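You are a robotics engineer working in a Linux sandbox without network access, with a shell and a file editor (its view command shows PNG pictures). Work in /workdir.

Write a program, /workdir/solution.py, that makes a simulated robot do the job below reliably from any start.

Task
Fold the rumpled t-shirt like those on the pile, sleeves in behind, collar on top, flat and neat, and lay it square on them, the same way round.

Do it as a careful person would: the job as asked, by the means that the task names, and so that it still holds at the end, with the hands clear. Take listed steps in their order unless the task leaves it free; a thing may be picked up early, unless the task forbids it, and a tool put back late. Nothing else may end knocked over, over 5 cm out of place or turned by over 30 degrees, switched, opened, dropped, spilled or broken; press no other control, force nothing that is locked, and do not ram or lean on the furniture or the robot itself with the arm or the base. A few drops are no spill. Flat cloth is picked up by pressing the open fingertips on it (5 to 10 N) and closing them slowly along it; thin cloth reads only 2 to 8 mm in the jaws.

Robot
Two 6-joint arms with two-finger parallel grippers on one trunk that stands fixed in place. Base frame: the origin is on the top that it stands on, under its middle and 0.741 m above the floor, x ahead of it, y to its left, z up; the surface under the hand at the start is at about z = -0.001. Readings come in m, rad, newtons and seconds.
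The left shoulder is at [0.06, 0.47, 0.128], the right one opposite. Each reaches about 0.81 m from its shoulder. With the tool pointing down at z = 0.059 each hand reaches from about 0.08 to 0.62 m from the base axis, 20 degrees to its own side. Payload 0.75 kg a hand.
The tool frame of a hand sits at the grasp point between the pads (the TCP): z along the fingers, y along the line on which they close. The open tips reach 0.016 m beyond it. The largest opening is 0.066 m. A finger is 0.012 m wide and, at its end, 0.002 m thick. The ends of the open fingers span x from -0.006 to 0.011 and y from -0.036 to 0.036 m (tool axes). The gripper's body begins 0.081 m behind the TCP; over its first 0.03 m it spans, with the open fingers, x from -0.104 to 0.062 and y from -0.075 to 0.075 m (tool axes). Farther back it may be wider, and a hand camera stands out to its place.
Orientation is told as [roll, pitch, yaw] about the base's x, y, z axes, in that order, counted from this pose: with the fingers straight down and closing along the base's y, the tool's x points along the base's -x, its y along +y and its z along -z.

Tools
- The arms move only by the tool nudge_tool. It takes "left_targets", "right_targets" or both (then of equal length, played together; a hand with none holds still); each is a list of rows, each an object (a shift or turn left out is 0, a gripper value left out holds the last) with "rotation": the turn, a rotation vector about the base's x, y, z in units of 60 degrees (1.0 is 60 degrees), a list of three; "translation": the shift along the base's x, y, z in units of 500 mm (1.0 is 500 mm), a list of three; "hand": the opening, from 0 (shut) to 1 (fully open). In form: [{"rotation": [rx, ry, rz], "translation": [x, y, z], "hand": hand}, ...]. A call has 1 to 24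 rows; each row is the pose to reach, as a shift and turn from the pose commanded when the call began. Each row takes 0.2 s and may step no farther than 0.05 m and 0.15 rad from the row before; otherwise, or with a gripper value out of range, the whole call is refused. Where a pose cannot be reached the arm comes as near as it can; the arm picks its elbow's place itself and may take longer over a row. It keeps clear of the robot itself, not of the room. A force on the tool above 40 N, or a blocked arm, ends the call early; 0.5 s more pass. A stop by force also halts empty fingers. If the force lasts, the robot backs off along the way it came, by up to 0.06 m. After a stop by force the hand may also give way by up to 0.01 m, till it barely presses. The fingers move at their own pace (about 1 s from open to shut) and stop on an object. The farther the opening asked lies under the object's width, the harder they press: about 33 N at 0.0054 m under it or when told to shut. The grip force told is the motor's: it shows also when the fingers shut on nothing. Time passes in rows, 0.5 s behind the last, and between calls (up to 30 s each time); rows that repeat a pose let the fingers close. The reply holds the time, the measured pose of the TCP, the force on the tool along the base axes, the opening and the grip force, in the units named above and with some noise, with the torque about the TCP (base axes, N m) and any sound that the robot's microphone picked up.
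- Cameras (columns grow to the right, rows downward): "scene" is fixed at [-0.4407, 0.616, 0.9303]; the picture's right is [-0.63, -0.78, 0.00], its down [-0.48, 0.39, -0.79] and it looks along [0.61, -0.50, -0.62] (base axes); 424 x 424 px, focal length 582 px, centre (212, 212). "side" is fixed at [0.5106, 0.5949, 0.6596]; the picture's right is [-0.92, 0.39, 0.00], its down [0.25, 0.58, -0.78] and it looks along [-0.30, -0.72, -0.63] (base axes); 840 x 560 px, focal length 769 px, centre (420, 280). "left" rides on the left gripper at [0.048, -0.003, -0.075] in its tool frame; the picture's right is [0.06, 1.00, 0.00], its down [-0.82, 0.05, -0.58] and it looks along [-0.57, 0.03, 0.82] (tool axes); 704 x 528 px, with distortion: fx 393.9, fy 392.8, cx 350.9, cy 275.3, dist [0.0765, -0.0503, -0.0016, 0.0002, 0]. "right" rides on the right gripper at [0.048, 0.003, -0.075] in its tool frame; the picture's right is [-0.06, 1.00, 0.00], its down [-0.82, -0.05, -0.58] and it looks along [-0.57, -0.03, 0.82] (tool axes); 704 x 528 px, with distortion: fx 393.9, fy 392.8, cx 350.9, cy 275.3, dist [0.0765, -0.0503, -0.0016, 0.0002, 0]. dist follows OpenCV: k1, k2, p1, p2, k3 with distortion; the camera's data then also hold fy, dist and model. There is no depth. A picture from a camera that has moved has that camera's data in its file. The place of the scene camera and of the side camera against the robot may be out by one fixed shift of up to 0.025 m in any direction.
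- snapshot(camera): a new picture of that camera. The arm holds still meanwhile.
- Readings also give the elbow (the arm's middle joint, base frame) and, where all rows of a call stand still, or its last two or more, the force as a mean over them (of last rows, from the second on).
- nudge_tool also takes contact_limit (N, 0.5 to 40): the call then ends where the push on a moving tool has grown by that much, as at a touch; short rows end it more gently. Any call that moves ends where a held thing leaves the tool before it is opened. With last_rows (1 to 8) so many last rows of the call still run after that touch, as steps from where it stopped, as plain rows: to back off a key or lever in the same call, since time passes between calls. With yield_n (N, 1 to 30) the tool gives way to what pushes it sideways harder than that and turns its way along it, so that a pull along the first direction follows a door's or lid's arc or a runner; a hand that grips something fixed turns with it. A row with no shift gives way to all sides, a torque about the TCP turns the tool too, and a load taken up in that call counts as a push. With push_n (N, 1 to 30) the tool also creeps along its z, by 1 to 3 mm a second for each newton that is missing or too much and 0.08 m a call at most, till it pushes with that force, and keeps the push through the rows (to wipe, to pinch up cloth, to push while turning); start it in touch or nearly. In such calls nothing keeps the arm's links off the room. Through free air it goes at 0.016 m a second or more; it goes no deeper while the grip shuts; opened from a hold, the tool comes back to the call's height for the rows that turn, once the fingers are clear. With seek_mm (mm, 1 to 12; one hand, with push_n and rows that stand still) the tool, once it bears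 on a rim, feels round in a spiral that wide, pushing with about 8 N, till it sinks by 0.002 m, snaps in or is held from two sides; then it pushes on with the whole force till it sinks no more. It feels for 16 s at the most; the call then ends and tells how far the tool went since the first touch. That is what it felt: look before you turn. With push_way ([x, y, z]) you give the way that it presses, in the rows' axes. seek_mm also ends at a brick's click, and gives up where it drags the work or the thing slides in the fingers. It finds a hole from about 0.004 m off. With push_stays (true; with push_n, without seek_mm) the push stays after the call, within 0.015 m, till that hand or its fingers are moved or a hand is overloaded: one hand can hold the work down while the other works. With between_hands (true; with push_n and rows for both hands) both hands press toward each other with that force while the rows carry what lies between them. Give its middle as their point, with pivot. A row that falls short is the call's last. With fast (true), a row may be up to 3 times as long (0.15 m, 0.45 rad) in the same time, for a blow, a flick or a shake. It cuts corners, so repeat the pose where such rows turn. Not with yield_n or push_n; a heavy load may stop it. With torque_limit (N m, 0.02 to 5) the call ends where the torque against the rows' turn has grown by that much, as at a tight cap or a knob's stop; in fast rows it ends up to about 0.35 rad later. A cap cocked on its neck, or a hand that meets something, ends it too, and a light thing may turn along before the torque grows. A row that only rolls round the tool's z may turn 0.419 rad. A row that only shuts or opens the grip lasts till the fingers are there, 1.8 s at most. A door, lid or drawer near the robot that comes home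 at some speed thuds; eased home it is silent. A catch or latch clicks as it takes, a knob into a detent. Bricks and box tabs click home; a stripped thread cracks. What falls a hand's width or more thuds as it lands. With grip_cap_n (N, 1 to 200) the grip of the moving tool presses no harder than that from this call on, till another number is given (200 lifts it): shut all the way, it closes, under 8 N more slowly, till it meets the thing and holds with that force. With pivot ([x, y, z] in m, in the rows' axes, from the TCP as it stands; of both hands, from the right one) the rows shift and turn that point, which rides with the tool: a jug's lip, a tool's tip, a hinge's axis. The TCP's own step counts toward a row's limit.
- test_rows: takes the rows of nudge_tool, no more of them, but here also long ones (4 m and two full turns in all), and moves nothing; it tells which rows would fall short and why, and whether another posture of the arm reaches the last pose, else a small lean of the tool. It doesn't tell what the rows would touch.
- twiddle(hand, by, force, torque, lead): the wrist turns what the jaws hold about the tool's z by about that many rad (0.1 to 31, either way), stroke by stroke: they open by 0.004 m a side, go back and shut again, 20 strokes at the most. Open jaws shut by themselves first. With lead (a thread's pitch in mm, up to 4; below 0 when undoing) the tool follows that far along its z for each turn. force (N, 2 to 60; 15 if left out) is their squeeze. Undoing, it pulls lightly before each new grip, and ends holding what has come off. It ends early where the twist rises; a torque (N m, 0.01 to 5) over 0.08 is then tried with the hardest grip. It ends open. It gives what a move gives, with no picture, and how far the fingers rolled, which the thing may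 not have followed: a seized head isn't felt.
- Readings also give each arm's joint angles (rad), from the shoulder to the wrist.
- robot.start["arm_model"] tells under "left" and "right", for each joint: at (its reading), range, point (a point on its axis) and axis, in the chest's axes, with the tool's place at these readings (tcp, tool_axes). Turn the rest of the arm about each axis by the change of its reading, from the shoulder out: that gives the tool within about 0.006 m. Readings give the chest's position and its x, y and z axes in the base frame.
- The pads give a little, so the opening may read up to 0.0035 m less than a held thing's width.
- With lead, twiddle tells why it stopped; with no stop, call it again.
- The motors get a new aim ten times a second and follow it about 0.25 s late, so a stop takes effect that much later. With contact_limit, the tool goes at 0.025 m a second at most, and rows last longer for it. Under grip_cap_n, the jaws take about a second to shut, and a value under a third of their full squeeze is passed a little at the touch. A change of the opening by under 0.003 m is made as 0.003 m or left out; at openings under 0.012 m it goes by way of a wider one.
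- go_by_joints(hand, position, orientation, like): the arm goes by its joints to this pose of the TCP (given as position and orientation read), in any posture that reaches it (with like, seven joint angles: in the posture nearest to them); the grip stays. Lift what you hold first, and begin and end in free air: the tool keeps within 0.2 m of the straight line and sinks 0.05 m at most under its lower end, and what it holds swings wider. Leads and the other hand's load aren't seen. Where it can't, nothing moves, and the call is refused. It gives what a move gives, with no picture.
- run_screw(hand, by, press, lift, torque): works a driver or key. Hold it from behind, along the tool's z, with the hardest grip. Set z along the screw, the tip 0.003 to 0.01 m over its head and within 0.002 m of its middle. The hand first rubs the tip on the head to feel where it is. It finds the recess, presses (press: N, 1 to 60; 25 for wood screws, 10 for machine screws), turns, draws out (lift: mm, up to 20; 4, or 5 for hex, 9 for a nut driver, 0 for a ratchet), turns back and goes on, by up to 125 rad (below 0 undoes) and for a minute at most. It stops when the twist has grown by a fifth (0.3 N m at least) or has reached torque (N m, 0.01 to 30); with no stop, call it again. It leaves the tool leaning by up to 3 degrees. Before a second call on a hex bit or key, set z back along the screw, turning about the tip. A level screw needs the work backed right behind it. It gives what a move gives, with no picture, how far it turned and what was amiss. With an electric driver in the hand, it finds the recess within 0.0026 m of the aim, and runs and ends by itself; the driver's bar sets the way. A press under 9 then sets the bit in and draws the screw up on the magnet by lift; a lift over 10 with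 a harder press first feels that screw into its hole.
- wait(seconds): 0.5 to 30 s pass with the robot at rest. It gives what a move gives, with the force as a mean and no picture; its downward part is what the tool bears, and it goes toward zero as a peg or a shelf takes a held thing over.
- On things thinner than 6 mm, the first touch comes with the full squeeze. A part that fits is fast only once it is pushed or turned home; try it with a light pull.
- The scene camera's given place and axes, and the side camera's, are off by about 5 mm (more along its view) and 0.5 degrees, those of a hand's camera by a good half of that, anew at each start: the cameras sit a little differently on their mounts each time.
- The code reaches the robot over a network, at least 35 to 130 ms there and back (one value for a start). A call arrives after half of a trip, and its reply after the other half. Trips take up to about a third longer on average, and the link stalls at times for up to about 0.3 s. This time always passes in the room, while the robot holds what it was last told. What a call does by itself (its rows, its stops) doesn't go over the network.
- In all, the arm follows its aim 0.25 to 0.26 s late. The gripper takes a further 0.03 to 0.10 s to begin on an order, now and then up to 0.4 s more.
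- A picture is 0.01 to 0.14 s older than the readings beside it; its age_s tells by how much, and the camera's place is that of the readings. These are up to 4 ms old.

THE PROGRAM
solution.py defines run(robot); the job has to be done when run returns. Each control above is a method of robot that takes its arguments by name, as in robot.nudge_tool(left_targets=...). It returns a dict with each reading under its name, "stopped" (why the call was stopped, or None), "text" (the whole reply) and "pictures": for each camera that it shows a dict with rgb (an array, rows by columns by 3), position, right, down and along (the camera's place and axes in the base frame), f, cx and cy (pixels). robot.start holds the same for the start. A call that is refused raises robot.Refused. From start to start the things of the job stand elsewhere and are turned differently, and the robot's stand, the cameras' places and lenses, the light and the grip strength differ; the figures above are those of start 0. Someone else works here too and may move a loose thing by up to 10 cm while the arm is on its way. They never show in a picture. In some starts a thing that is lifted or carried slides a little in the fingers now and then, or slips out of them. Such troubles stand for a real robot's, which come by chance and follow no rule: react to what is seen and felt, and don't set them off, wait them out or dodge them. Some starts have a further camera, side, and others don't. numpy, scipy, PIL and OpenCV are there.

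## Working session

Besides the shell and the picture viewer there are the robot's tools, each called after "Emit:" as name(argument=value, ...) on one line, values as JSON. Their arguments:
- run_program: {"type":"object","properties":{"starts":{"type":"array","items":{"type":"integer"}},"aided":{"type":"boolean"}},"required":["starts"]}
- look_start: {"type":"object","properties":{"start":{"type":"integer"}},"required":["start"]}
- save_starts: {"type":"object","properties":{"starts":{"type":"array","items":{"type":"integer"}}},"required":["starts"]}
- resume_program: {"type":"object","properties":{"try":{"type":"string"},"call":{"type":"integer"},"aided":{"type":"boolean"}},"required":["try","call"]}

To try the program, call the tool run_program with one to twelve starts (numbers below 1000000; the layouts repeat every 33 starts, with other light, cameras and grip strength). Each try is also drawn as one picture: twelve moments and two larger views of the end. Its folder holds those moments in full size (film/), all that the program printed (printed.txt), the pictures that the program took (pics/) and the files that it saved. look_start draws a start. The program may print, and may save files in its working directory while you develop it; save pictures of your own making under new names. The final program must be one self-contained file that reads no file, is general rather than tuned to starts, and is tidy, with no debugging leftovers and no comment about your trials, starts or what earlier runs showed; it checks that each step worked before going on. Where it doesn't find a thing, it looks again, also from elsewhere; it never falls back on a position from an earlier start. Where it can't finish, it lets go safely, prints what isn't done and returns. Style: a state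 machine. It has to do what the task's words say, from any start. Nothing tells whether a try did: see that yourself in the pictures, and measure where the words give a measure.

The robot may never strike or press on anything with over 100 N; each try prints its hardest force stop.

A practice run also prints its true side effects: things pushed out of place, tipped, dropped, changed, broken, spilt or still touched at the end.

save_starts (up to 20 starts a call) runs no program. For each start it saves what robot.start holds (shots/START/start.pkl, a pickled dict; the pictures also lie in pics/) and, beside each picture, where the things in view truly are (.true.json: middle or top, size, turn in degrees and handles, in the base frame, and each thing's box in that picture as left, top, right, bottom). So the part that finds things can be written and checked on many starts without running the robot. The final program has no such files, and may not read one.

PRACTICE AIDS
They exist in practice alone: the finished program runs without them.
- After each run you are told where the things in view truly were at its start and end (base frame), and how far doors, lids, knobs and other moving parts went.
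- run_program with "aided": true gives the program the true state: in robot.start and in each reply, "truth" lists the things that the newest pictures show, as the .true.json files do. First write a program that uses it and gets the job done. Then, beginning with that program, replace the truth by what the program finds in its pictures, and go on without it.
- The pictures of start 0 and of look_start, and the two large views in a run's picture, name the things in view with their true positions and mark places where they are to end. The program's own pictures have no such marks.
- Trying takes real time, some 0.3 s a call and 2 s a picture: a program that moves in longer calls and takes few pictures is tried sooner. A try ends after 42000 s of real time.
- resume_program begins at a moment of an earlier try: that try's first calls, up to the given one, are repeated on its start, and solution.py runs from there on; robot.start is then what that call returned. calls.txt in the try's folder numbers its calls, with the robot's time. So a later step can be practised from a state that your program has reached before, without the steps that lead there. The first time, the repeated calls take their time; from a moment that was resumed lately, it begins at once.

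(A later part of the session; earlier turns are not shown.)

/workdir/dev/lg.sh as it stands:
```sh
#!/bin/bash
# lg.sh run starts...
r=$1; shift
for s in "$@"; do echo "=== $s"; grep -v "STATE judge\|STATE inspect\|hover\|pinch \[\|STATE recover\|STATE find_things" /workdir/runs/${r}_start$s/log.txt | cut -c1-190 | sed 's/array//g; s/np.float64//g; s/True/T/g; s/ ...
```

Emit:
run_program(starts=[36,37,39,73,41,42,44,45,47,48,49,55], aided=true)

```text
start 36: the program ran to its end; ended at 447 s after 228 calls; force stops 0; side effects: none; picture: runs/082_start36/film.png
truly, at the start (base frame, m): red t-shirt middle [0.182, -0.033, 0.021], its own corners (two of the hem, then the upper outer ends) [[0.231, -0.007, 0.003], [0.179, -0.039, 0.001], [0.146, 0.027, 0.001], [0.232, -0.146, 0.001]], the middle of its top edge [0.138, -0.071, 0.002], 22% lying open; folded red t-shirt middle [0.319, 0.276, 0.031], turned 62.0 degrees; folded red t-shirt middle [0.31, 0.272, 0.01], turned 59.0 degrees
truly, at the end (base frame, m): red t-shirt middle [0.324, 0.264, 0.055], its own corners (two of the hem, then the upper outer ends) [[0.218, 0.244, 0.049], [0.285, 0.349, 0.057], [0.341, 0.337, 0.049], [0.277, 0.275, 0.043]], the middle of its top edge [0.214, 0.317, 0.043], 29% lying open; folded red t-shirt middle [0.318, 0.283, 0.031], turned 64.0 degrees; folded red t-shirt middle [0.309, 0.275, 0.01], turned 60.0 degrees
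The t-shirt lies folded on the pile.

start 37: the program ran to its end; ended at 475 s after 233 calls; force stops 0; side effects: none; picture: runs/082_start37/film.png
truly, at the start (base frame, m): red t-shirt middle [0.176, -0.145, 0.021], its own corners (two of the hem, then the upper outer ends) [[0.219, -0.11, 0.002], [0.174, -0.152, 0.0], [0.129, -0.094, 0.0], [0.247, -0.246, 0.0]], the middle of its top edge [0.14, -0.191, 0.001], 22% lying open; folded red t-shirt middle [0.075, 0.208, 0.03], turned 104.0 degrees
truly, at the end (base frame, m): red t-shirt middle [0.089, 0.214, 0.057], its own corners (two of the hem, then the upper outer ends) [[0.022, 0.16, 0.042], [0.003, 0.239, 0.052], [0.093, 0.257, 0.045], [0.063, 0.171, 0.041]], the middle of its top edge [-0.03, 0.204, 0.042], 27% lying open; folded red t-shirt middle [0.075, 0.208, 0.03], turned 104.0 degrees; folded red t-shirt middle [0.066, 0.202, 0.009], turned 101.0 degrees
The t-shirt lies folded on the pile.

start 39: the program ran to its end; ended at 444 s after 226 calls; force stops 0; side effects: none; picture: runs/082_start39/film.png
truly, at the start (base frame, m): red t-shirt middle [0.157, 0.155, 0.016], its own corners (two of the hem, then the upper outer ends) [[0.104, 0.136, -0.003], [0.161, 0.16, -0.005], [0.184, 0.09, -0.005], [0.123, 0.273, -0.005]], the middle of its top edge [0.206, 0.186, -0.004], 22% lying open; folded red t-shirt middle [0.105, -0.216, 0.025], turned -88.0 degrees; folded red t-shirt middle [0.118, -0.207, 0.004], turned -90.0 degrees
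truly, at the end (base frame, m): red t-shirt middle [0.084, -0.212, 0.051], its own corners (two of the hem, then the upper outer ends) [[0.156, -0.173, 0.037], [0.169, -0.247, 0.05], [0.078, -0.277, 0.036], [0.08, -0.181, 0.042]], the middle of its top edge [0.211, -0.215, 0.037], 29% lying open; folded red t-shirt middle [0.105, -0.216, 0.025], turned -88.0 degrees; folded red t-shirt middle [0.118, -0.207, 0.004], turned -90.0 degrees
The t-shirt lies folded on the pile.

start 73: the program ran to its end; ended at 890 s after 496 calls; force stops 0; side effects: none; picture: runs/082_start73/film.png
truly, at the start (base frame, m): red t-shirt middle [0.144, -0.255, 0.012], its own corners (two of the hem, then the upper outer ends) [[0.188, -0.221, -0.007], [0.142, -0.262, -0.008], [0.098, -0.202, -0.009], [0.213, -0.357, -0.008]], the middle of its top edge [0.108, -0.3, -0.008], 22% lying open; folded red t-shirt middle [0.202, 0.177, 0.021], turned 69.0 degrees; folded red t-shirt middle [0.193, 0.172, 0.0], turned 66.0 degrees
truly, at the end (base frame, m): red t-shirt middle [0.222, 0.17, 0.047], its own corners (two of the hem, then the upper outer ends) [[0.132, 0.153, 0.044], [0.163, 0.228, 0.048], [0.229, 0.232, 0.033], [0.209, 0.195, 0.058]], the middle of its top edge [0.103, 0.218, 0.034], 28% lying open; folded red t-shirt middle [0.202, 0.177, 0.021], turned 69.0 degrees; folded red t-shirt middle [0.193, 0.172, 0.0], turned 66.0 degrees
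The t-shirt lies folded on the pile.

start 41: the program ran to its end; ended at 568 s after 311 calls; force stops 0; side effects: none; picture: runs/082_start41/film.png
truly, at the start (base frame, m): red t-shirt middle [0.175, 0.022, 0.018], its own corners (two of the hem, then the upper outer ends) [[0.119, 0.021, -0.001], [0.181, 0.026, -0.002], [0.18, -0.048, -0.003], [0.18, 0.145, -0.002]], the middle of its top edge [0.231, 0.036, -0.002], 22% lying open; folded red t-shirt middle [0.075, -0.239, 0.027], turned -107.0 degrees; folded red t-shirt middle [0.085, -0.242, 0.006], turned -110.0 degrees
truly, at the end (base frame, m): red t-shirt middle [0.053, -0.223, 0.052], its own corners (two of the hem, then the upper outer ends) [[0.133, -0.196, 0.043], [0.115, -0.283, 0.054], [0.035, -0.288, 0.039], [0.091, -0.215, 0.05]], the middle of its top edge [0.178, -0.27, 0.04], 29% lying open; folded red t-shirt middle [0.075, -0.239, 0.027], turned -107.0 degrees; folded red t-shirt middle [0.085, -0.242, 0.006], turned -110.0 degrees
The t-shirt lies folded on the pile.

start 42: the program ran to its end; ended at 512 s after 270 calls; force stops 0; side effects: none; picture: runs/082_start42/film.png
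truly, at the start (base frame, m): red t-shirt middle [0.259, 0.078, 0.014], its own corners (two of the hem, then the upper outer ends) [[0.206, 0.06, -0.004], [0.263, 0.083, -0.006], [0.284, 0.012, -0.006], [0.227, 0.197, -0.006]], the middle of its top edge [0.308, 0.107, -0.005], 22% lying open; folded red t-shirt middle [0.279, -0.26, 0.024], turned -80.0 degrees; folded red t-shirt middle [0.29, -0.248, 0.003], turned -83.0 degrees
truly, at the end (base frame, m): red t-shirt middle [0.251, -0.263, 0.047], its own corners (two of the hem, then the upper outer ends) [[0.319, -0.189, 0.047], [0.336, -0.299, 0.045], [0.254, -0.279, 0.041], [0.291, -0.251, 0.038]], the middle of its top edge [0.374, -0.241, 0.037], 30% lying open; folded red t-shirt middle [0.279, -0.262, 0.024], turned -78.0 degrees; folded red t-shirt middle [0.289, -0.25, 0.003], turned -81.0 degrees
The t-shirt lies folded on the pile.

start 44: the program ran to its end; ended at 463 s after 233 calls; force stops 0; side effects: none; picture: runs/082_start44/film.png
truly, at the start (base frame, m): red t-shirt middle [0.247, -0.237, 0.02], its own corners (two of the hem, then the upper outer ends) [[0.299, -0.219, 0.001], [0.242, -0.243, 0.0], [0.22, -0.172, -0.001], [0.278, -0.356, 0.0]], the middle of its top edge [0.197, -0.267, 0.0], 22% lying open; folded red t-shirt middle [0.232, 0.229, 0.029], turned 82.0 degrees; folded red t-shirt middle [0.222, 0.23, 0.008], turned 80.0 degrees
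truly, at the end (base frame, m): red t-shirt middle [0.245, 0.212, 0.055], its own corners (two of the hem, then the upper outer ends) [[0.156, 0.184, 0.05], [0.168, 0.27, 0.053], [0.246, 0.279, 0.041], [0.271, 0.187, 0.041]], the middle of its top edge [0.12, 0.224, 0.041], 29% lying open; folded red t-shirt middle [0.232, 0.229, 0.029], turned 82.0 degrees; folded red t-shirt middle [0.222, 0.23, 0.008], turned 80.0 degrees
The t-shirt lies folded on the pile.

start 45: the program ran to its end; ended at 409 s after 225 calls; force stops 0; side effects: none; picture: runs/082_start45/film.png
truly, at the start (base frame, m): red t-shirt middle [0.122, -0.163, 0.02], its own corners (two of the hem, then the upper outer ends) [[0.175, -0.148, 0.001], [0.117, -0.169, 0.0], [0.099, -0.097, -0.001], [0.147, -0.284, 0.0]], the middle of its top edge [0.071, -0.191, 0.0], 22% lying open
truly, at the end (base frame, m): red t-shirt middle [-0.044, 0.22, 0.052], its own corners (two of the hem, then the upper outer ends) [[-0.097, 0.125, 0.05], [-0.115, 0.239, 0.049], [-0.058, 0.238, 0.048], [-0.069, 0.154, 0.041]], the middle of its top edge [-0.158, 0.175, 0.041], 30% lying open; folded red t-shirt middle [-0.051, 0.194, 0.029], turned 121.0 degrees; folded red t-shirt middle [-0.057, 0.182, 0.008], turned 119.0 degrees
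The t-shirt lies folded on the pile.

start 47: the program ran to its end; ended at 465 s after 232 calls; force stops 0; side effects: none; picture: runs/082_start47/film.png
truly, at the start (base frame, m): red t-shirt middle [0.291, -0.051, 0.015], its own corners (two of the hem, then the upper outer ends) [[0.346, -0.053, -0.004], [0.284, -0.054, -0.005], [0.29, 0.019, -0.006], [0.276, -0.173, -0.005]], the middle of its top edge [0.234, -0.06, -0.005], 22% lying open; folded red t-shirt middle [0.248, 0.25, 0.024], turned 69.0 degrees; folded red t-shirt middle [0.238, 0.249, 0.003], turned 66.0 degrees
truly, at the end (base frame, m): red t-shirt middle [0.25, 0.245, 0.05], its own corners (two of the hem, then the upper outer ends) [[0.151, 0.227, 0.045], [0.19, 0.307, 0.05], [0.274, 0.308, 0.036], [0.229, 0.243, 0.036]], the middle of its top edge [0.133, 0.287, 0.036], 29% lying open; folded red t-shirt middle [0.248, 0.25, 0.024], turned 69.0 degrees; folded red t-shirt middle [0.238, 0.249, 0.003], turned 66.0 degrees
The t-shirt lies folded on the pile.

start 48: the program ran to its end; ended at 452 s after 250 calls; force stops 0; side effects: none; picture: runs/082_start48/film.png
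truly, at the start (base frame, m): red t-shirt middle [0.167, -0.22, 0.014], its own corners (two of the hem, then the upper outer ends) [[0.208, -0.182, -0.005], [0.165, -0.227, -0.006], [0.117, -0.171, -0.007], [0.245, -0.315, -0.007]], the middle of its top edge [0.135, -0.268, -0.006], 22% lying open; folded red t-shirt middle [0.297, 0.152, 0.023], turned 76.0 degrees; folded red t-shirt middle [0.288, 0.156, 0.002], turned 74.0 degrees
truly, at the end (base frame, m): red t-shirt middle [0.307, 0.153, 0.049], its own corners (two of the hem, then the upper outer ends) [[0.222, 0.136, 0.035], [0.248, 0.197, 0.041], [0.321, 0.167, 0.042], [0.32, 0.099, 0.04]], the middle of its top edge [0.187, 0.185, 0.034], 30% lying open; folded red t-shirt middle [0.297, 0.152, 0.023], turned 76.0 degrees; folded red t-shirt middle [0.288, 0.156, 0.002], turned 74.0 degrees
The t-shirt lies folded on the pile.

start 49: the program ran to its end; ended at 459 s after 233 calls; force stops 0; side effects: none; picture: runs/082_start49/film.png
truly, at the start (base frame, m): red t-shirt middle [0.26, -0.056, 0.021], its own corners (two of the hem, then the upper outer ends) [[0.31, -0.032, 0.002], [0.256, -0.062, 0.001], [0.226, 0.005, 0.0], [0.306, -0.171, 0.001]], the middle of its top edge [0.214, -0.092, 0.001], 22% lying open; folded red t-shirt middle [0.183, 0.23, 0.031], turned 92.0 degrees; folded red t-shirt middle [0.173, 0.225, 0.009], turned 89.0 degrees
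truly, at the end (base frame, m): red t-shirt middle [0.191, 0.223, 0.056], its own corners (two of the hem, then the upper outer ends) [[0.113, 0.159, 0.059], [0.107, 0.254, 0.054], [0.188, 0.281, 0.047], [0.211, 0.191, 0.042]], the middle of its top edge [0.07, 0.206, 0.041], 29% lying open; folded red t-shirt middle [0.183, 0.23, 0.031], turned 92.0 degrees; folded red t-shirt middle [0.173, 0.225, 0.009], turned 89.0 degrees
The t-shirt lies folded on the pile.

start 55: the program ran to its end; ended at 485 s after 269 calls; force stops 0; side effects: none; picture: runs/082_start55/film.png
truly, at the start (base frame, m): red t-shirt middle [0.241, 0.08, 0.015], its own corners (two of the hem, then the upper outer ends) [[0.205, 0.038, -0.004], [0.242, 0.087, -0.006], [0.296, 0.038, -0.006], [0.152, 0.166, -0.006]], the middle of its top edge [0.267, 0.132, -0.005], 22% lying open; folded red t-shirt middle [0.131, -0.26, 0.024], turned -108.0 degrees; folded red t-shirt middle [0.14, -0.257, 0.003], turned -110.0 degrees
truly, at the end (base frame, m): red t-shirt middle [0.11, -0.251, 0.048], its own corners (two of the hem, then the upper outer ends) [[0.193, -0.253, 0.036], [0.174, -0.323, 0.047], [0.102, -0.283, 0.04], [0.105, -0.173, 0.035]], the middle of its top edge [0.228, -0.304, 0.036], 29% lying open; folded red t-shirt middle [0.131, -0.26, 0.024], turned -108.0 degrees; folded red t-shirt middle [0.14, -0.257, 0.003], turned -110.0 degrees
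The t-shirt lies folded on the pile.
```

```bash
cd /workdir/dev && for s in 36 37 39 73 41 42 44 45 47 48 49 55; do echo -n "$s: "; grep " stack [0-9]" ../runs/082_start$s/log.txt | cut -d' ' -f3-; done; cat ob.py; cat ev.py; cat hm.py
```

```text
36: stack 32.0 34.0 [ 9. 14.] [ 88. 113.] [108. 111.] [196. 224.] None
37: stack 32.0 37.0 [-5.  8.] [ 98. 123.] [ 95. 106.] [193. 229.] None
39: stack 28.0 34.0 [-10.   4.] [ 93. 121.] [ 98. 109.] [191. 230.] None
73: stack 36.0 38.0 [-11.   6.] [ 95. 123.] [ 92. 106.] [187. 229.] None
41: stack 16.0 36.0 [-7.  4.] [ 97. 126.] [111. 106.] [209. 232.] None
42: stack 28.0 34.0 [ 4. -2.] [ 97. 130.] [101.  99.] [198. 229.] None
44: stack 32.0 36.0 [18. 12.] [ 86. 111.] [107. 111.] [193. 222.] None
45: stack 24.0 34.0 [-22.   4.] [116. 126.] [ 87. 106.] [203. 232.] None
47: stack 24.0 35.0 [-6. 10.] [ 94. 108.] [108. 122.] [202. 230.] None
48: stack 28.0 35.0 [-8. 14.] [107. 107.] [ 99. 117.] [206. 223.] None
49: stack 32.0 36.0 [ 4. 18.] [ 97. 119.] [ 99. 118.] [196. 237.] None
55: stack 28.0 37.0 [-9. -2.] [ 94. 120.] [105. 106.] [199. 226.] None
from off import *
# ob.py cols marks : most oblique hand-camera view of the pile, cropped
ims=[]
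for f in sys.argv[2:]:
    E,V,st=loadst(f); P=E.room.pile
    for v in (V[0],V[2]):
        c=v.project(at(P.centre,P.top+0.02)[None]); c=np.array(c).ravel(); s=1.15
        ims.append(label(cv2.warpAffine(v.picture['rgb'],np.array([[s,0,190-s*c[0]],[0,s,190-s*c[1]]]),(380,380),flags=cv2.INTER_CUBIC),f.split('runs/')[1]))
tile(ims,int(sys.argv[1]))
from off import *
# ev.py run starts : truth corners of the laid shirt in the frame of the true pile (mean of both shirts)
run=sys.argv[1]
for s in sys.argv[2:]:
    fs=sorted(glob.glob(f'/workdir/runs/{run}_start{s}/st*.pkl')) if s.isdigit() else sorted(glob.glob(f'/workdir/runs/{s}/st*.pkl'))
    st=pickle.load(open(fs[-1],'rb'))
    if st['tag']!='end' or not st['truth']: continue
    n=int(fs[-1].split('_start')[1].split('/')[0].split('_')[0])%33
    T={}
    for f in glob.glob(f'/workdir/shots/{n}/pics/*.true.json'):
        d=json.load(open(f)); d=d if isinstance(d,list) else d.get('things',d)
        for t in d:
            if t['name'].startswith('folded'): T[round(t['centre'][2],2)]=t
    P=st['room']['pile']; c,up=P['centre'],P['up']; tag='seen'
    if len(T)==2:
        lo,hi=[T[k] for k in sorted(T)]
        if run=='v': print(hi)
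        ang=[v for k,v in hi.items() if 'turn' in k or 'yaw' in k][0]
        u2=way(np.radians(ang+90)); F=Frame(np.array(hi['centre'][:2]),u2); tag='est-top %s %.0f low-top %s'%(np.round(F.local(c)*1e3),np.degrees(wrap(heading(up)-heading(u2))),np.round(F.local(np.array(lo['centre'][:2]))*1e3))
    else: F=Frame(c,up)
    t=st['truth']; C=F.local(np.array(t['corners'])[:,:2]); C=C[np.lexsort((C[:,0],C[:,1]>0))]
    print(s,'corners',np.round(C*1e3).astype(int).tolist(),'neck',np.round(F.local(np.array(t['neck'][:2]))*1e3),'mid',np.round(F.local(np.array(t['centre'][:2]))*1e3),'top',round((t['top_z']-st['room']['table'])*1e3),tag)
from off import *
# hm.py cols files : height maps by plane sweep, in the pile's frame (or packet's)
def sweep(V,g,zs,win=5):
    best=[];cols=[]
    for z in zs:
        ims=[];ws=[];cs=[]
        for v in V:
            rgb,free=v.from_above(g,z); a=np.log(rgb.astype('f4').sum(2)+20); a=cv2.GaussianBlur(a,(0,0),0.8)-cv2.GaussianBlur(a,(0,0),4)
            a/=np.sqrt(cv2.GaussianBlur(a*a,(0,0),4))+0.004; ims.append(a); ws.append(grow(free,-6).astype('f4')); cs.append(rgb/v.table_colour())
        ims=np.array(ims);ws=np.array(ws);n=ws.sum(0);s=(ims*ws).sum(0);q=(ims*ims*ws).sum(0)
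        best.append(cv2.GaussianBlur(s*s-q,(0,0),win)/(cv2.GaussianBlur(n*(n-1),(0,0),win)+0.5)); cols.append((np.array(cs)*ws[...,None]).sum(0)/(n[...,None]+1e-6))
    B=ndimage.gaussian_filter1d(np.array(best),1,axis=0); B=B+np.array([cv2.GaussianBlur(b,(0,0),12) for b in B])
    k=cv2.medianBlur(B.argmax(0).astype('u1'),9); return zs[k],np.take_along_axis(np.array(cols),k[None,...,None].astype(int),0)[0]
class RG(Grid):
    def __init__(s,c,up,half,step): Grid.__init__(s,(-half,-half*0.85),(half,half*0.85),step); s.f=Frame(c,up)
    def points(s): p=Grid.points(s); return s.f(p[...,1],p[...,0])
    def px(s,p): u,v=s.f.local(np.array(p[:2])); return px(s,(v,u))
if __name__=='__main__':
  A=[];B=[]
  for f in sys.argv[2:]:
    E,V,st=loadst(f); P=E.room.pile; g=RG(P.centre,P.up,0.15,0.001); z0=0.03
    if st['tag']!='end':
        F=Folded(Sight(V,E.room,0.012),st['job']['memory']['collar_way']); g=RG(F.frame(0,0.11),F.frame.up,0.15,0.001); z0=0
    H,C=sweep(V,g,E.room.table+np.arange(0,z0+0.07,0.002))
    im=np.clip(C*220,0,255).astype('u1').copy(); h=cv2.applyColorMap(np.clip((H-E.room.table-z0)/0.07*255,0,255).astype('u1'),cv2.COLORMAP_TURBO)[...,::-1].copy()
    for i in (im,h):
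        cv2.rectangle(i,px(g,(0.1145,0.0945)),px(g,(-0.1145,-0.0945)),(0,0,0))
    if st['truth']: cv2.polylines(im,[np.array([g.px(p) for p in st['truth']['corners']])],True,(0,0,255))
    A.append(label(im,f.split('runs/')[-1].replace('_start',' s')[:-4]+' %d'%(st['truth']['top_z']*1e3-E.room.table*1e3 if st['truth'] else 0)));B.append(h)
  tile(A+B*(sys.argv[1][0]!="+"),int(sys.argv[1]))
```

View /workdir/runs/082_start42/film.png

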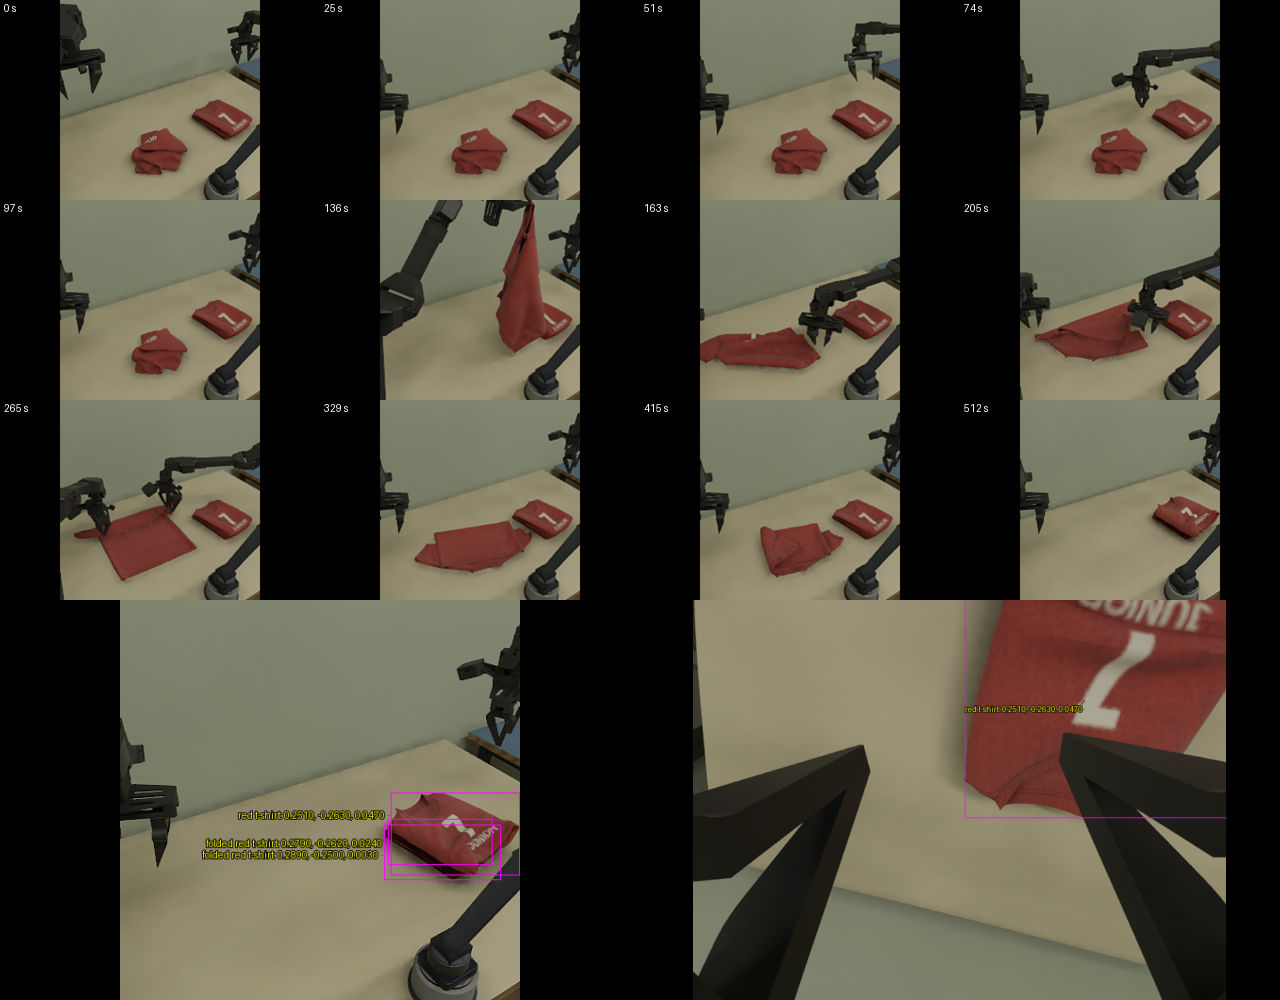

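```bash
cd /workdir/dev && L=$(for s in 36 37 39 73 41 42 44 45 47 48 49 55; do ls ../runs/082_start$s/st*.pkl | tail -1; done) && python hm.py 6 $L && python ev.py 082 36 37 39 73 41 42 44 45 47 48 49 55
```

```text
36 corners [[-87, -98], [90, -108], [-67, 110], [110, 85]] neck [ 13. 112.] mid [  8. -10.] top 83 est-top [0. 7.] 1 low-top [8. 6.]
37 corners [[-79, -129], [88, -95], [-100, 84], [74, 89]] neck [-23. 102.] mid [ -4. -16.] top 87 seen
39 corners [[-90, -108], [95, -118], [-55, 117], [90, 80]] neck [ -3. 106.] mid [  5. -21.] top 84 est-top [ 3. -2.] -1 low-top [ 9. 13.]
73 corners [[-92, -115], [80, -125], [-59, 116], [74, 94]] neck [ -3. 107.] mid [ -1. -21.] top 85 est-top [5. 6.] -2 low-top [8. 7.]
41 corners [[-91, -120], [92, -127], [-51, 113], [109, 67]] neck [  0. 108.] mid [  9. -26.] top 77 est-top [3. 4.] -0 low-top [ 0. 10.]
42 corners [[-82, -126], [88, -138], [-92, 75], [91, 76]] neck [ 2. 97.] mid [  2. -28.] top 80 est-top [ 1. -5.] 1 low-top [10. 13.]
44 corners [[-82, -112], [101, -104], [-69, 100], [99, 100]] neck [ 21. 110.] mid [ 15. -15.] top 88 est-top [ 3. -2.] -0 low-top [ 0. 10.]
45 corners [[368, -165], [542, -182], [369, 32], [534, 45]] neck [ 487. -179.] mid [467. -58.] top 95 est-top [446. -75.] -180 low-top [ 6. 11.]
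47 corners [[-88, -97], [90, -104], [-72, 110], [98, 89]] neck [  7. 121.] mid [ 4. -4.] top 83 est-top [ 1. -3.] -1 low-top [5. 9.]
48 corners [[-93, -105], [97, -103], [-104, 94], [49, 127]] neck [ -5. 115.] mid [-3. -9.] top 80 est-top [2. 1.] -0 low-top [-2. 10.]
49 corners [[-94, -92], [94, -110], [-62, 115], [88, 102]] neck [ 20. 114.] mid [ 7. -8.] top 79 est-top [ 3. -3.] -1 low-top [ 5. 10.]
55 corners [[-82, -122], [89, -121], [-87, 87], [85, 82]] neck [-12. 106.] mid [  2. -23.] top 83 est-top [3. 3.] 0 low-top [6. 8.]
```

View /workdir/dev/pics/m.png

```text
The path /workdir/dev/pics/m.png does not exist. Please provide a valid path.
```

```bash
cd /workdir && ls -lt pics | head -3; cat dev/off.py
```

```text
total 16352
-rw-r--r-- 1 agent agent 1853086 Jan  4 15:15 m.png
-rw-r--r-- 1 agent agent 1261237 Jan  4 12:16 m1.png
import os,sys,pickle,glob,json
os.environ['OFFLINE']='1'
src=''.join(open(f).read() for f in ['/workdir/src/dev.py']+sorted(glob.glob('/workdir/src/[a-z]_*.py')))
open('/tmp/sol_all.py','w').write(src); exec(compile(src,'/tmp/sol_all.py','exec'))
def mkviews(raw,arms=None,cal=True):
    arms=arms or (Arm('left',1),Arm('right',-1)); out=[]
    for p,n,q,off,mount in raw:
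        a=arms[n=='right']; a.joints=q
        if cal: a.offsets,a.mount=off,mount
        p=dict(p); p['rgb']=cv2.imdecode(p['rgb'],1); out.append(View(p,a,q))
    return arms,out
def tile(ims,cols,path='/workdir/pics/m.png',scale=1):
    h=max(i.shape[0] for i in ims); w=max(i.shape[1] for i in ims)
    ims=[np.pad(i if i.ndim==3 else np.dstack([i]*3),((0,h-i.shape[0]+2),(0,w-i.shape[1]+2),(0,0))) for i in ims]
    ims+=[ims[0]*0]*(-len(ims)%cols)
    im=np.vstack([np.hstack(ims[r:r+cols]) for r in range(0,len(ims),cols)])
    if scale!=1: im=cv2.resize(im,None,fx=scale,fy=scale,interpolation=cv2.INTER_AREA)
    cv2.imwrite(path,np.ascontiguousarray(im[...,::-1]))
def label(im,t):
    im=np.ascontiguousarray(im); cv2.putText(im,str(t),(3,14),0,0.5,(0,0,0),3); cv2.putText(im,str(t),(3,14),0,0.5,(255,255,0),1); return im
def loadst(f,cls=None):
    st=pickle.load(open(f,'rb'))
    class R: start=st['reply']
    E=(cls or Eyes)(R); V=DEV.restore(E,st); return E,V,st
def px(g,p): return tuple(np.round(g.cell(np.asarray(p)[:2])[::-1]).astype(int).tolist())
def draw_truth(im,g,ts):
    if ts:
        for i,k in zip('CDABN',ts['own_corners']+[ts['neck']]): cv2.circle(im,px(g,k),2,(0,0,255),-1); cv2.putText(im,i,px(g,k),0,0.45,(0,0,160))
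def layouts():
    out={}
    for s,(d,T) in pickle.load(open('/workdir/dev/layouts.pkl','rb')).items():
        r=Room(); r.__dict__.update(d)
        if d['pile']: r.pile=Packet.__new__(Packet); r.pile.__dict__.update(d['pile'])
        out[s]=(r,T)
    return out
def draw_room(r,g):
    P=g.points(); im=np.full(g.shape+(3,),235,'u1'); im[r.on_table(P)<0]=(150,120,90)
    for n,o in r.walls: im[P@n>o]=(60,60,60)
    im[r.off_plates(P)<0]=(150,150,190); im[norm(P)<0.05]=0
    for s in (1,-1): im[norm(P-[0.06,0.47*s])<0.09]=(70,70,110)
    if r.pile: im[r.pile.outside(P)<0]=(200,60,60); cv2.line(im,px(g,r.pile.centre),px(g,r.pile.centre+0.1*r.pile.up),(255,255,255),2)
    return im
def use(*names):
    for n in names: exec(open(f'/workdir/dev/{n}.py').read(),globals())
sys.tracebacklimit=-2
def draw_sight(S,E,T=None,half=0.3,n=300,M=None):
    c=(S.cloth.max(0)+S.cloth.min(0))/2; g=Grid(c-half,c+half,2*half/n); im=np.clip(Mosaic(S.views,g,E.room.table+S.height).colour*220,0,255).astype('u1')
    if M: cv2.polylines(im,[np.array([px(g,p) for p in M.frame(*OUTLINE.T)])],True,(0,150,0))
    for p in S.outline[::4]: cv2.circle(im,px(g,p),0,(0,0,0))
    for k in S.corners:
        if k.angle<140: cv2.putText(im,'%d'%k.angle,tuple(np.add(px(g,k.tip-0.03*k.inward),(-10,4)).tolist()),0,0.35,(0,0,0))
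    if M:
        for k in M.sleeves:
            if k: cv2.circle(im,px(g,k.tip),5,(0,200,0))
    draw_truth(im,g,T); return im,g
```

View /workdir/pics/m.png

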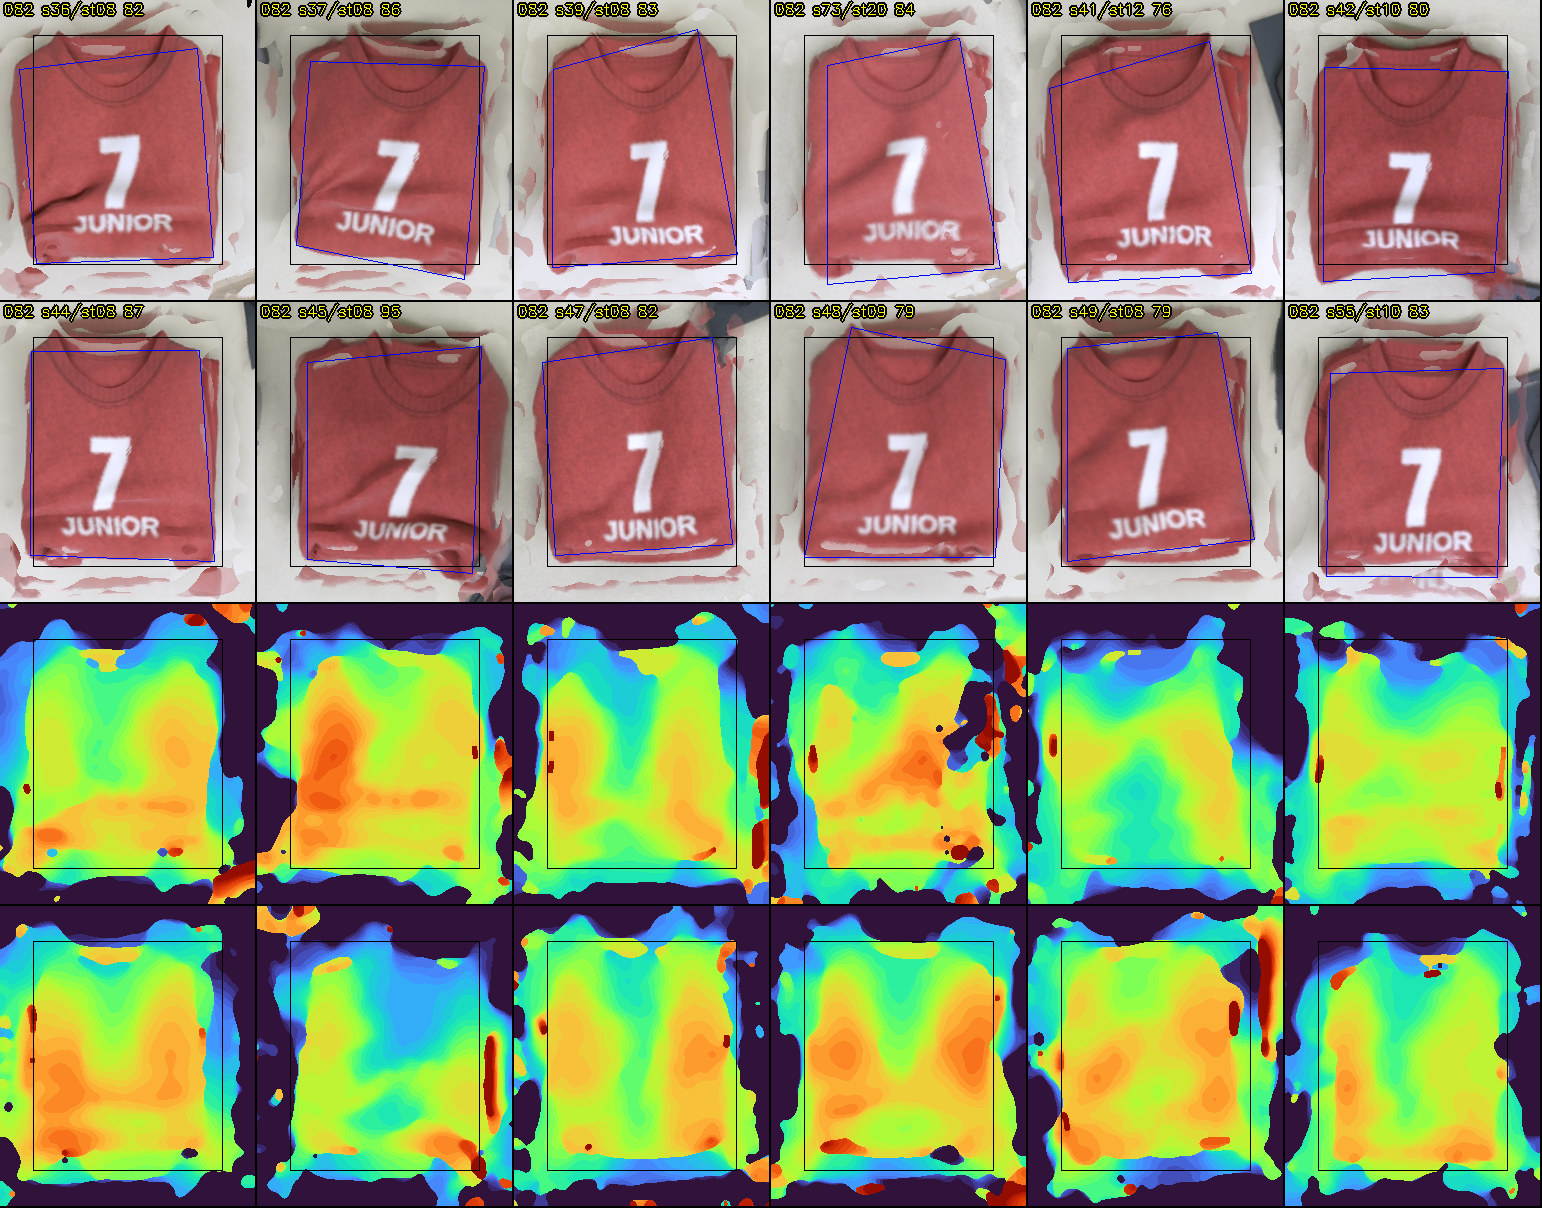

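```bash
cd /workdir/dev && L=$(for s in 55 41 45 39 49 36; do ls ../runs/082_start$s/st*.pkl | tail -1; done) && python ob.py 4 $L && ./lg.sh 082 55 41 45
```

```text
=== 55

M1 c61] match 59 7 .0 .007 F [FFFF] hang .88 pinch 0 [.0023] 
M2 c82] match 124 20 .08 .0 T [TFFF] spread .4 pinch 0 [.00260.0023] 
M3 c106] match 176 69 .0 .003 F [TTTF] straighten .34 pinch 0 [.00270.0029] 
M4 c131] match 227 111 .25 .0 T [TTTT] halve 1.04 pinch 0 [.00610.0032] 
M5 c155] half [.322 .234 .231] [.207 .136] [-0.19  .1 ] tug .02 pinch 0 [.0025] 
M6 c175] half [.324 .23  .228] [.243 .12 ] [-0.217  .102] tug .05 pinch 0 [.0036] 
M7 c195] half [.323 .231 .223] [.243 .124] [-0.227  .108] fold_side .05 pinch 0 [.0036] 
M8 c215] sides [.24  .229] [.121 .176 .201 .172 .123] [.121 .123 .122 .118 .115] fold_side .31 pinch 1 [.0023] 
M9 c236] sides [.156 .227] [.079 .079 .076 .072 .069] [.08  .082 .083 .08  .079] stack 2.7 pinch 0 [.00650.0064] check_pile stack 28.0 37.0 [-9. -2.] [ 94. 120.] [105. 106.] [199. 226.] None 
M10 c269] 
=== 41

M1 c64] match 59 10 .0 .005 F [FFFF] hang .91 pinch 0 [.0022] 
M2 c85] match 132 22 .06 .0 T [TFFF] spread .36 pinch 0 [.00250.0024] 
M3 c109] match 184 74 .0 .001 F [TTTF] straighten .35 pinch 0 [.00240.0036] 
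M4 c133] match 223 91 .26 .001 F [TTTT] nape [.87  .439] halve .85 pinch 1 [.00310.003] 
M5 c159] half [.323 .237 .229] [.2  .14] [-0.181  .146] tug .02 pinch 0 [.0037] 
M6 c179] half [.326 .233 .225] [.207 .137] [-0.2    .151] tug .02 pinch 0 [.0024] 
M7 c199] half [.327 .232 .222] [.206 .14 ] [-0.208  .143] tug .04 pinch 0 [.0035] 
M8 c219] half [.326 .232 .224] [.205 .14 ] [-0.211  .144] tug .03 pinch 0 [.003] 
M9 c239] half [.327 .231 .222] [.206 .141] [-0.218  .15 ] fold_side .1 pinch 0 [.0032] 
M10 c259] sides [.249 .233] [.126 .148 .164 .17  .134] [.125 .122 .118 .111 .106] fold_side .43 pinch 0 [.0037] 
M11 c279] sides [.168 .231] [.084 .082 .077 .071 .066] [.084 .083 .081 .075 .07 ] stack 1.79 pinch 0 [.00540.0064] check_pile stack 16.0 36.0 [-7.  4.] [ 97. 126.] [111. 106.] [209. 232.] None 
M12 c311] 
=== 45

M1 c61] match 59 8 .0 .003 F [FFFF] hang .93 pinch 0 [.002] 
M2 c82] match 169 44 .0 .007 T [TTFF] spread 1.38 pinch 0 [.00260.0024] 
M3 c108] match 261 171 .17 .003 T [TTTT] halve 4.12 pinch 0 [.00320.0032] 
M4 c132] half [.322 .233 .232] [.208 .11 ] [-0.198  .113] tug .04 pinch 0 [.0022] 
M5 c152] half [.324 .23  .231] [.234 .106] [-0.24   .117] fold_side .27 pinch 0 [.0032] 
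M6 c172] sides [.24  .229] [.122 .152 .193 .169 .126] [.122 .123 .121 .12  .118] fold_side .54 pinch 0 [.0024] 
M7 c192] sides [.158 .227] [.08  .081 .08  .077 .073] [.082 .084 .085 .083 .083] stack 12.67 pinch 0 [.00420.0066] check_pile stack 24.0 34.0 [-22.   4.] [116. 126.] [ 87. 106.] [203. 232.] None 
M8 c225] 
```

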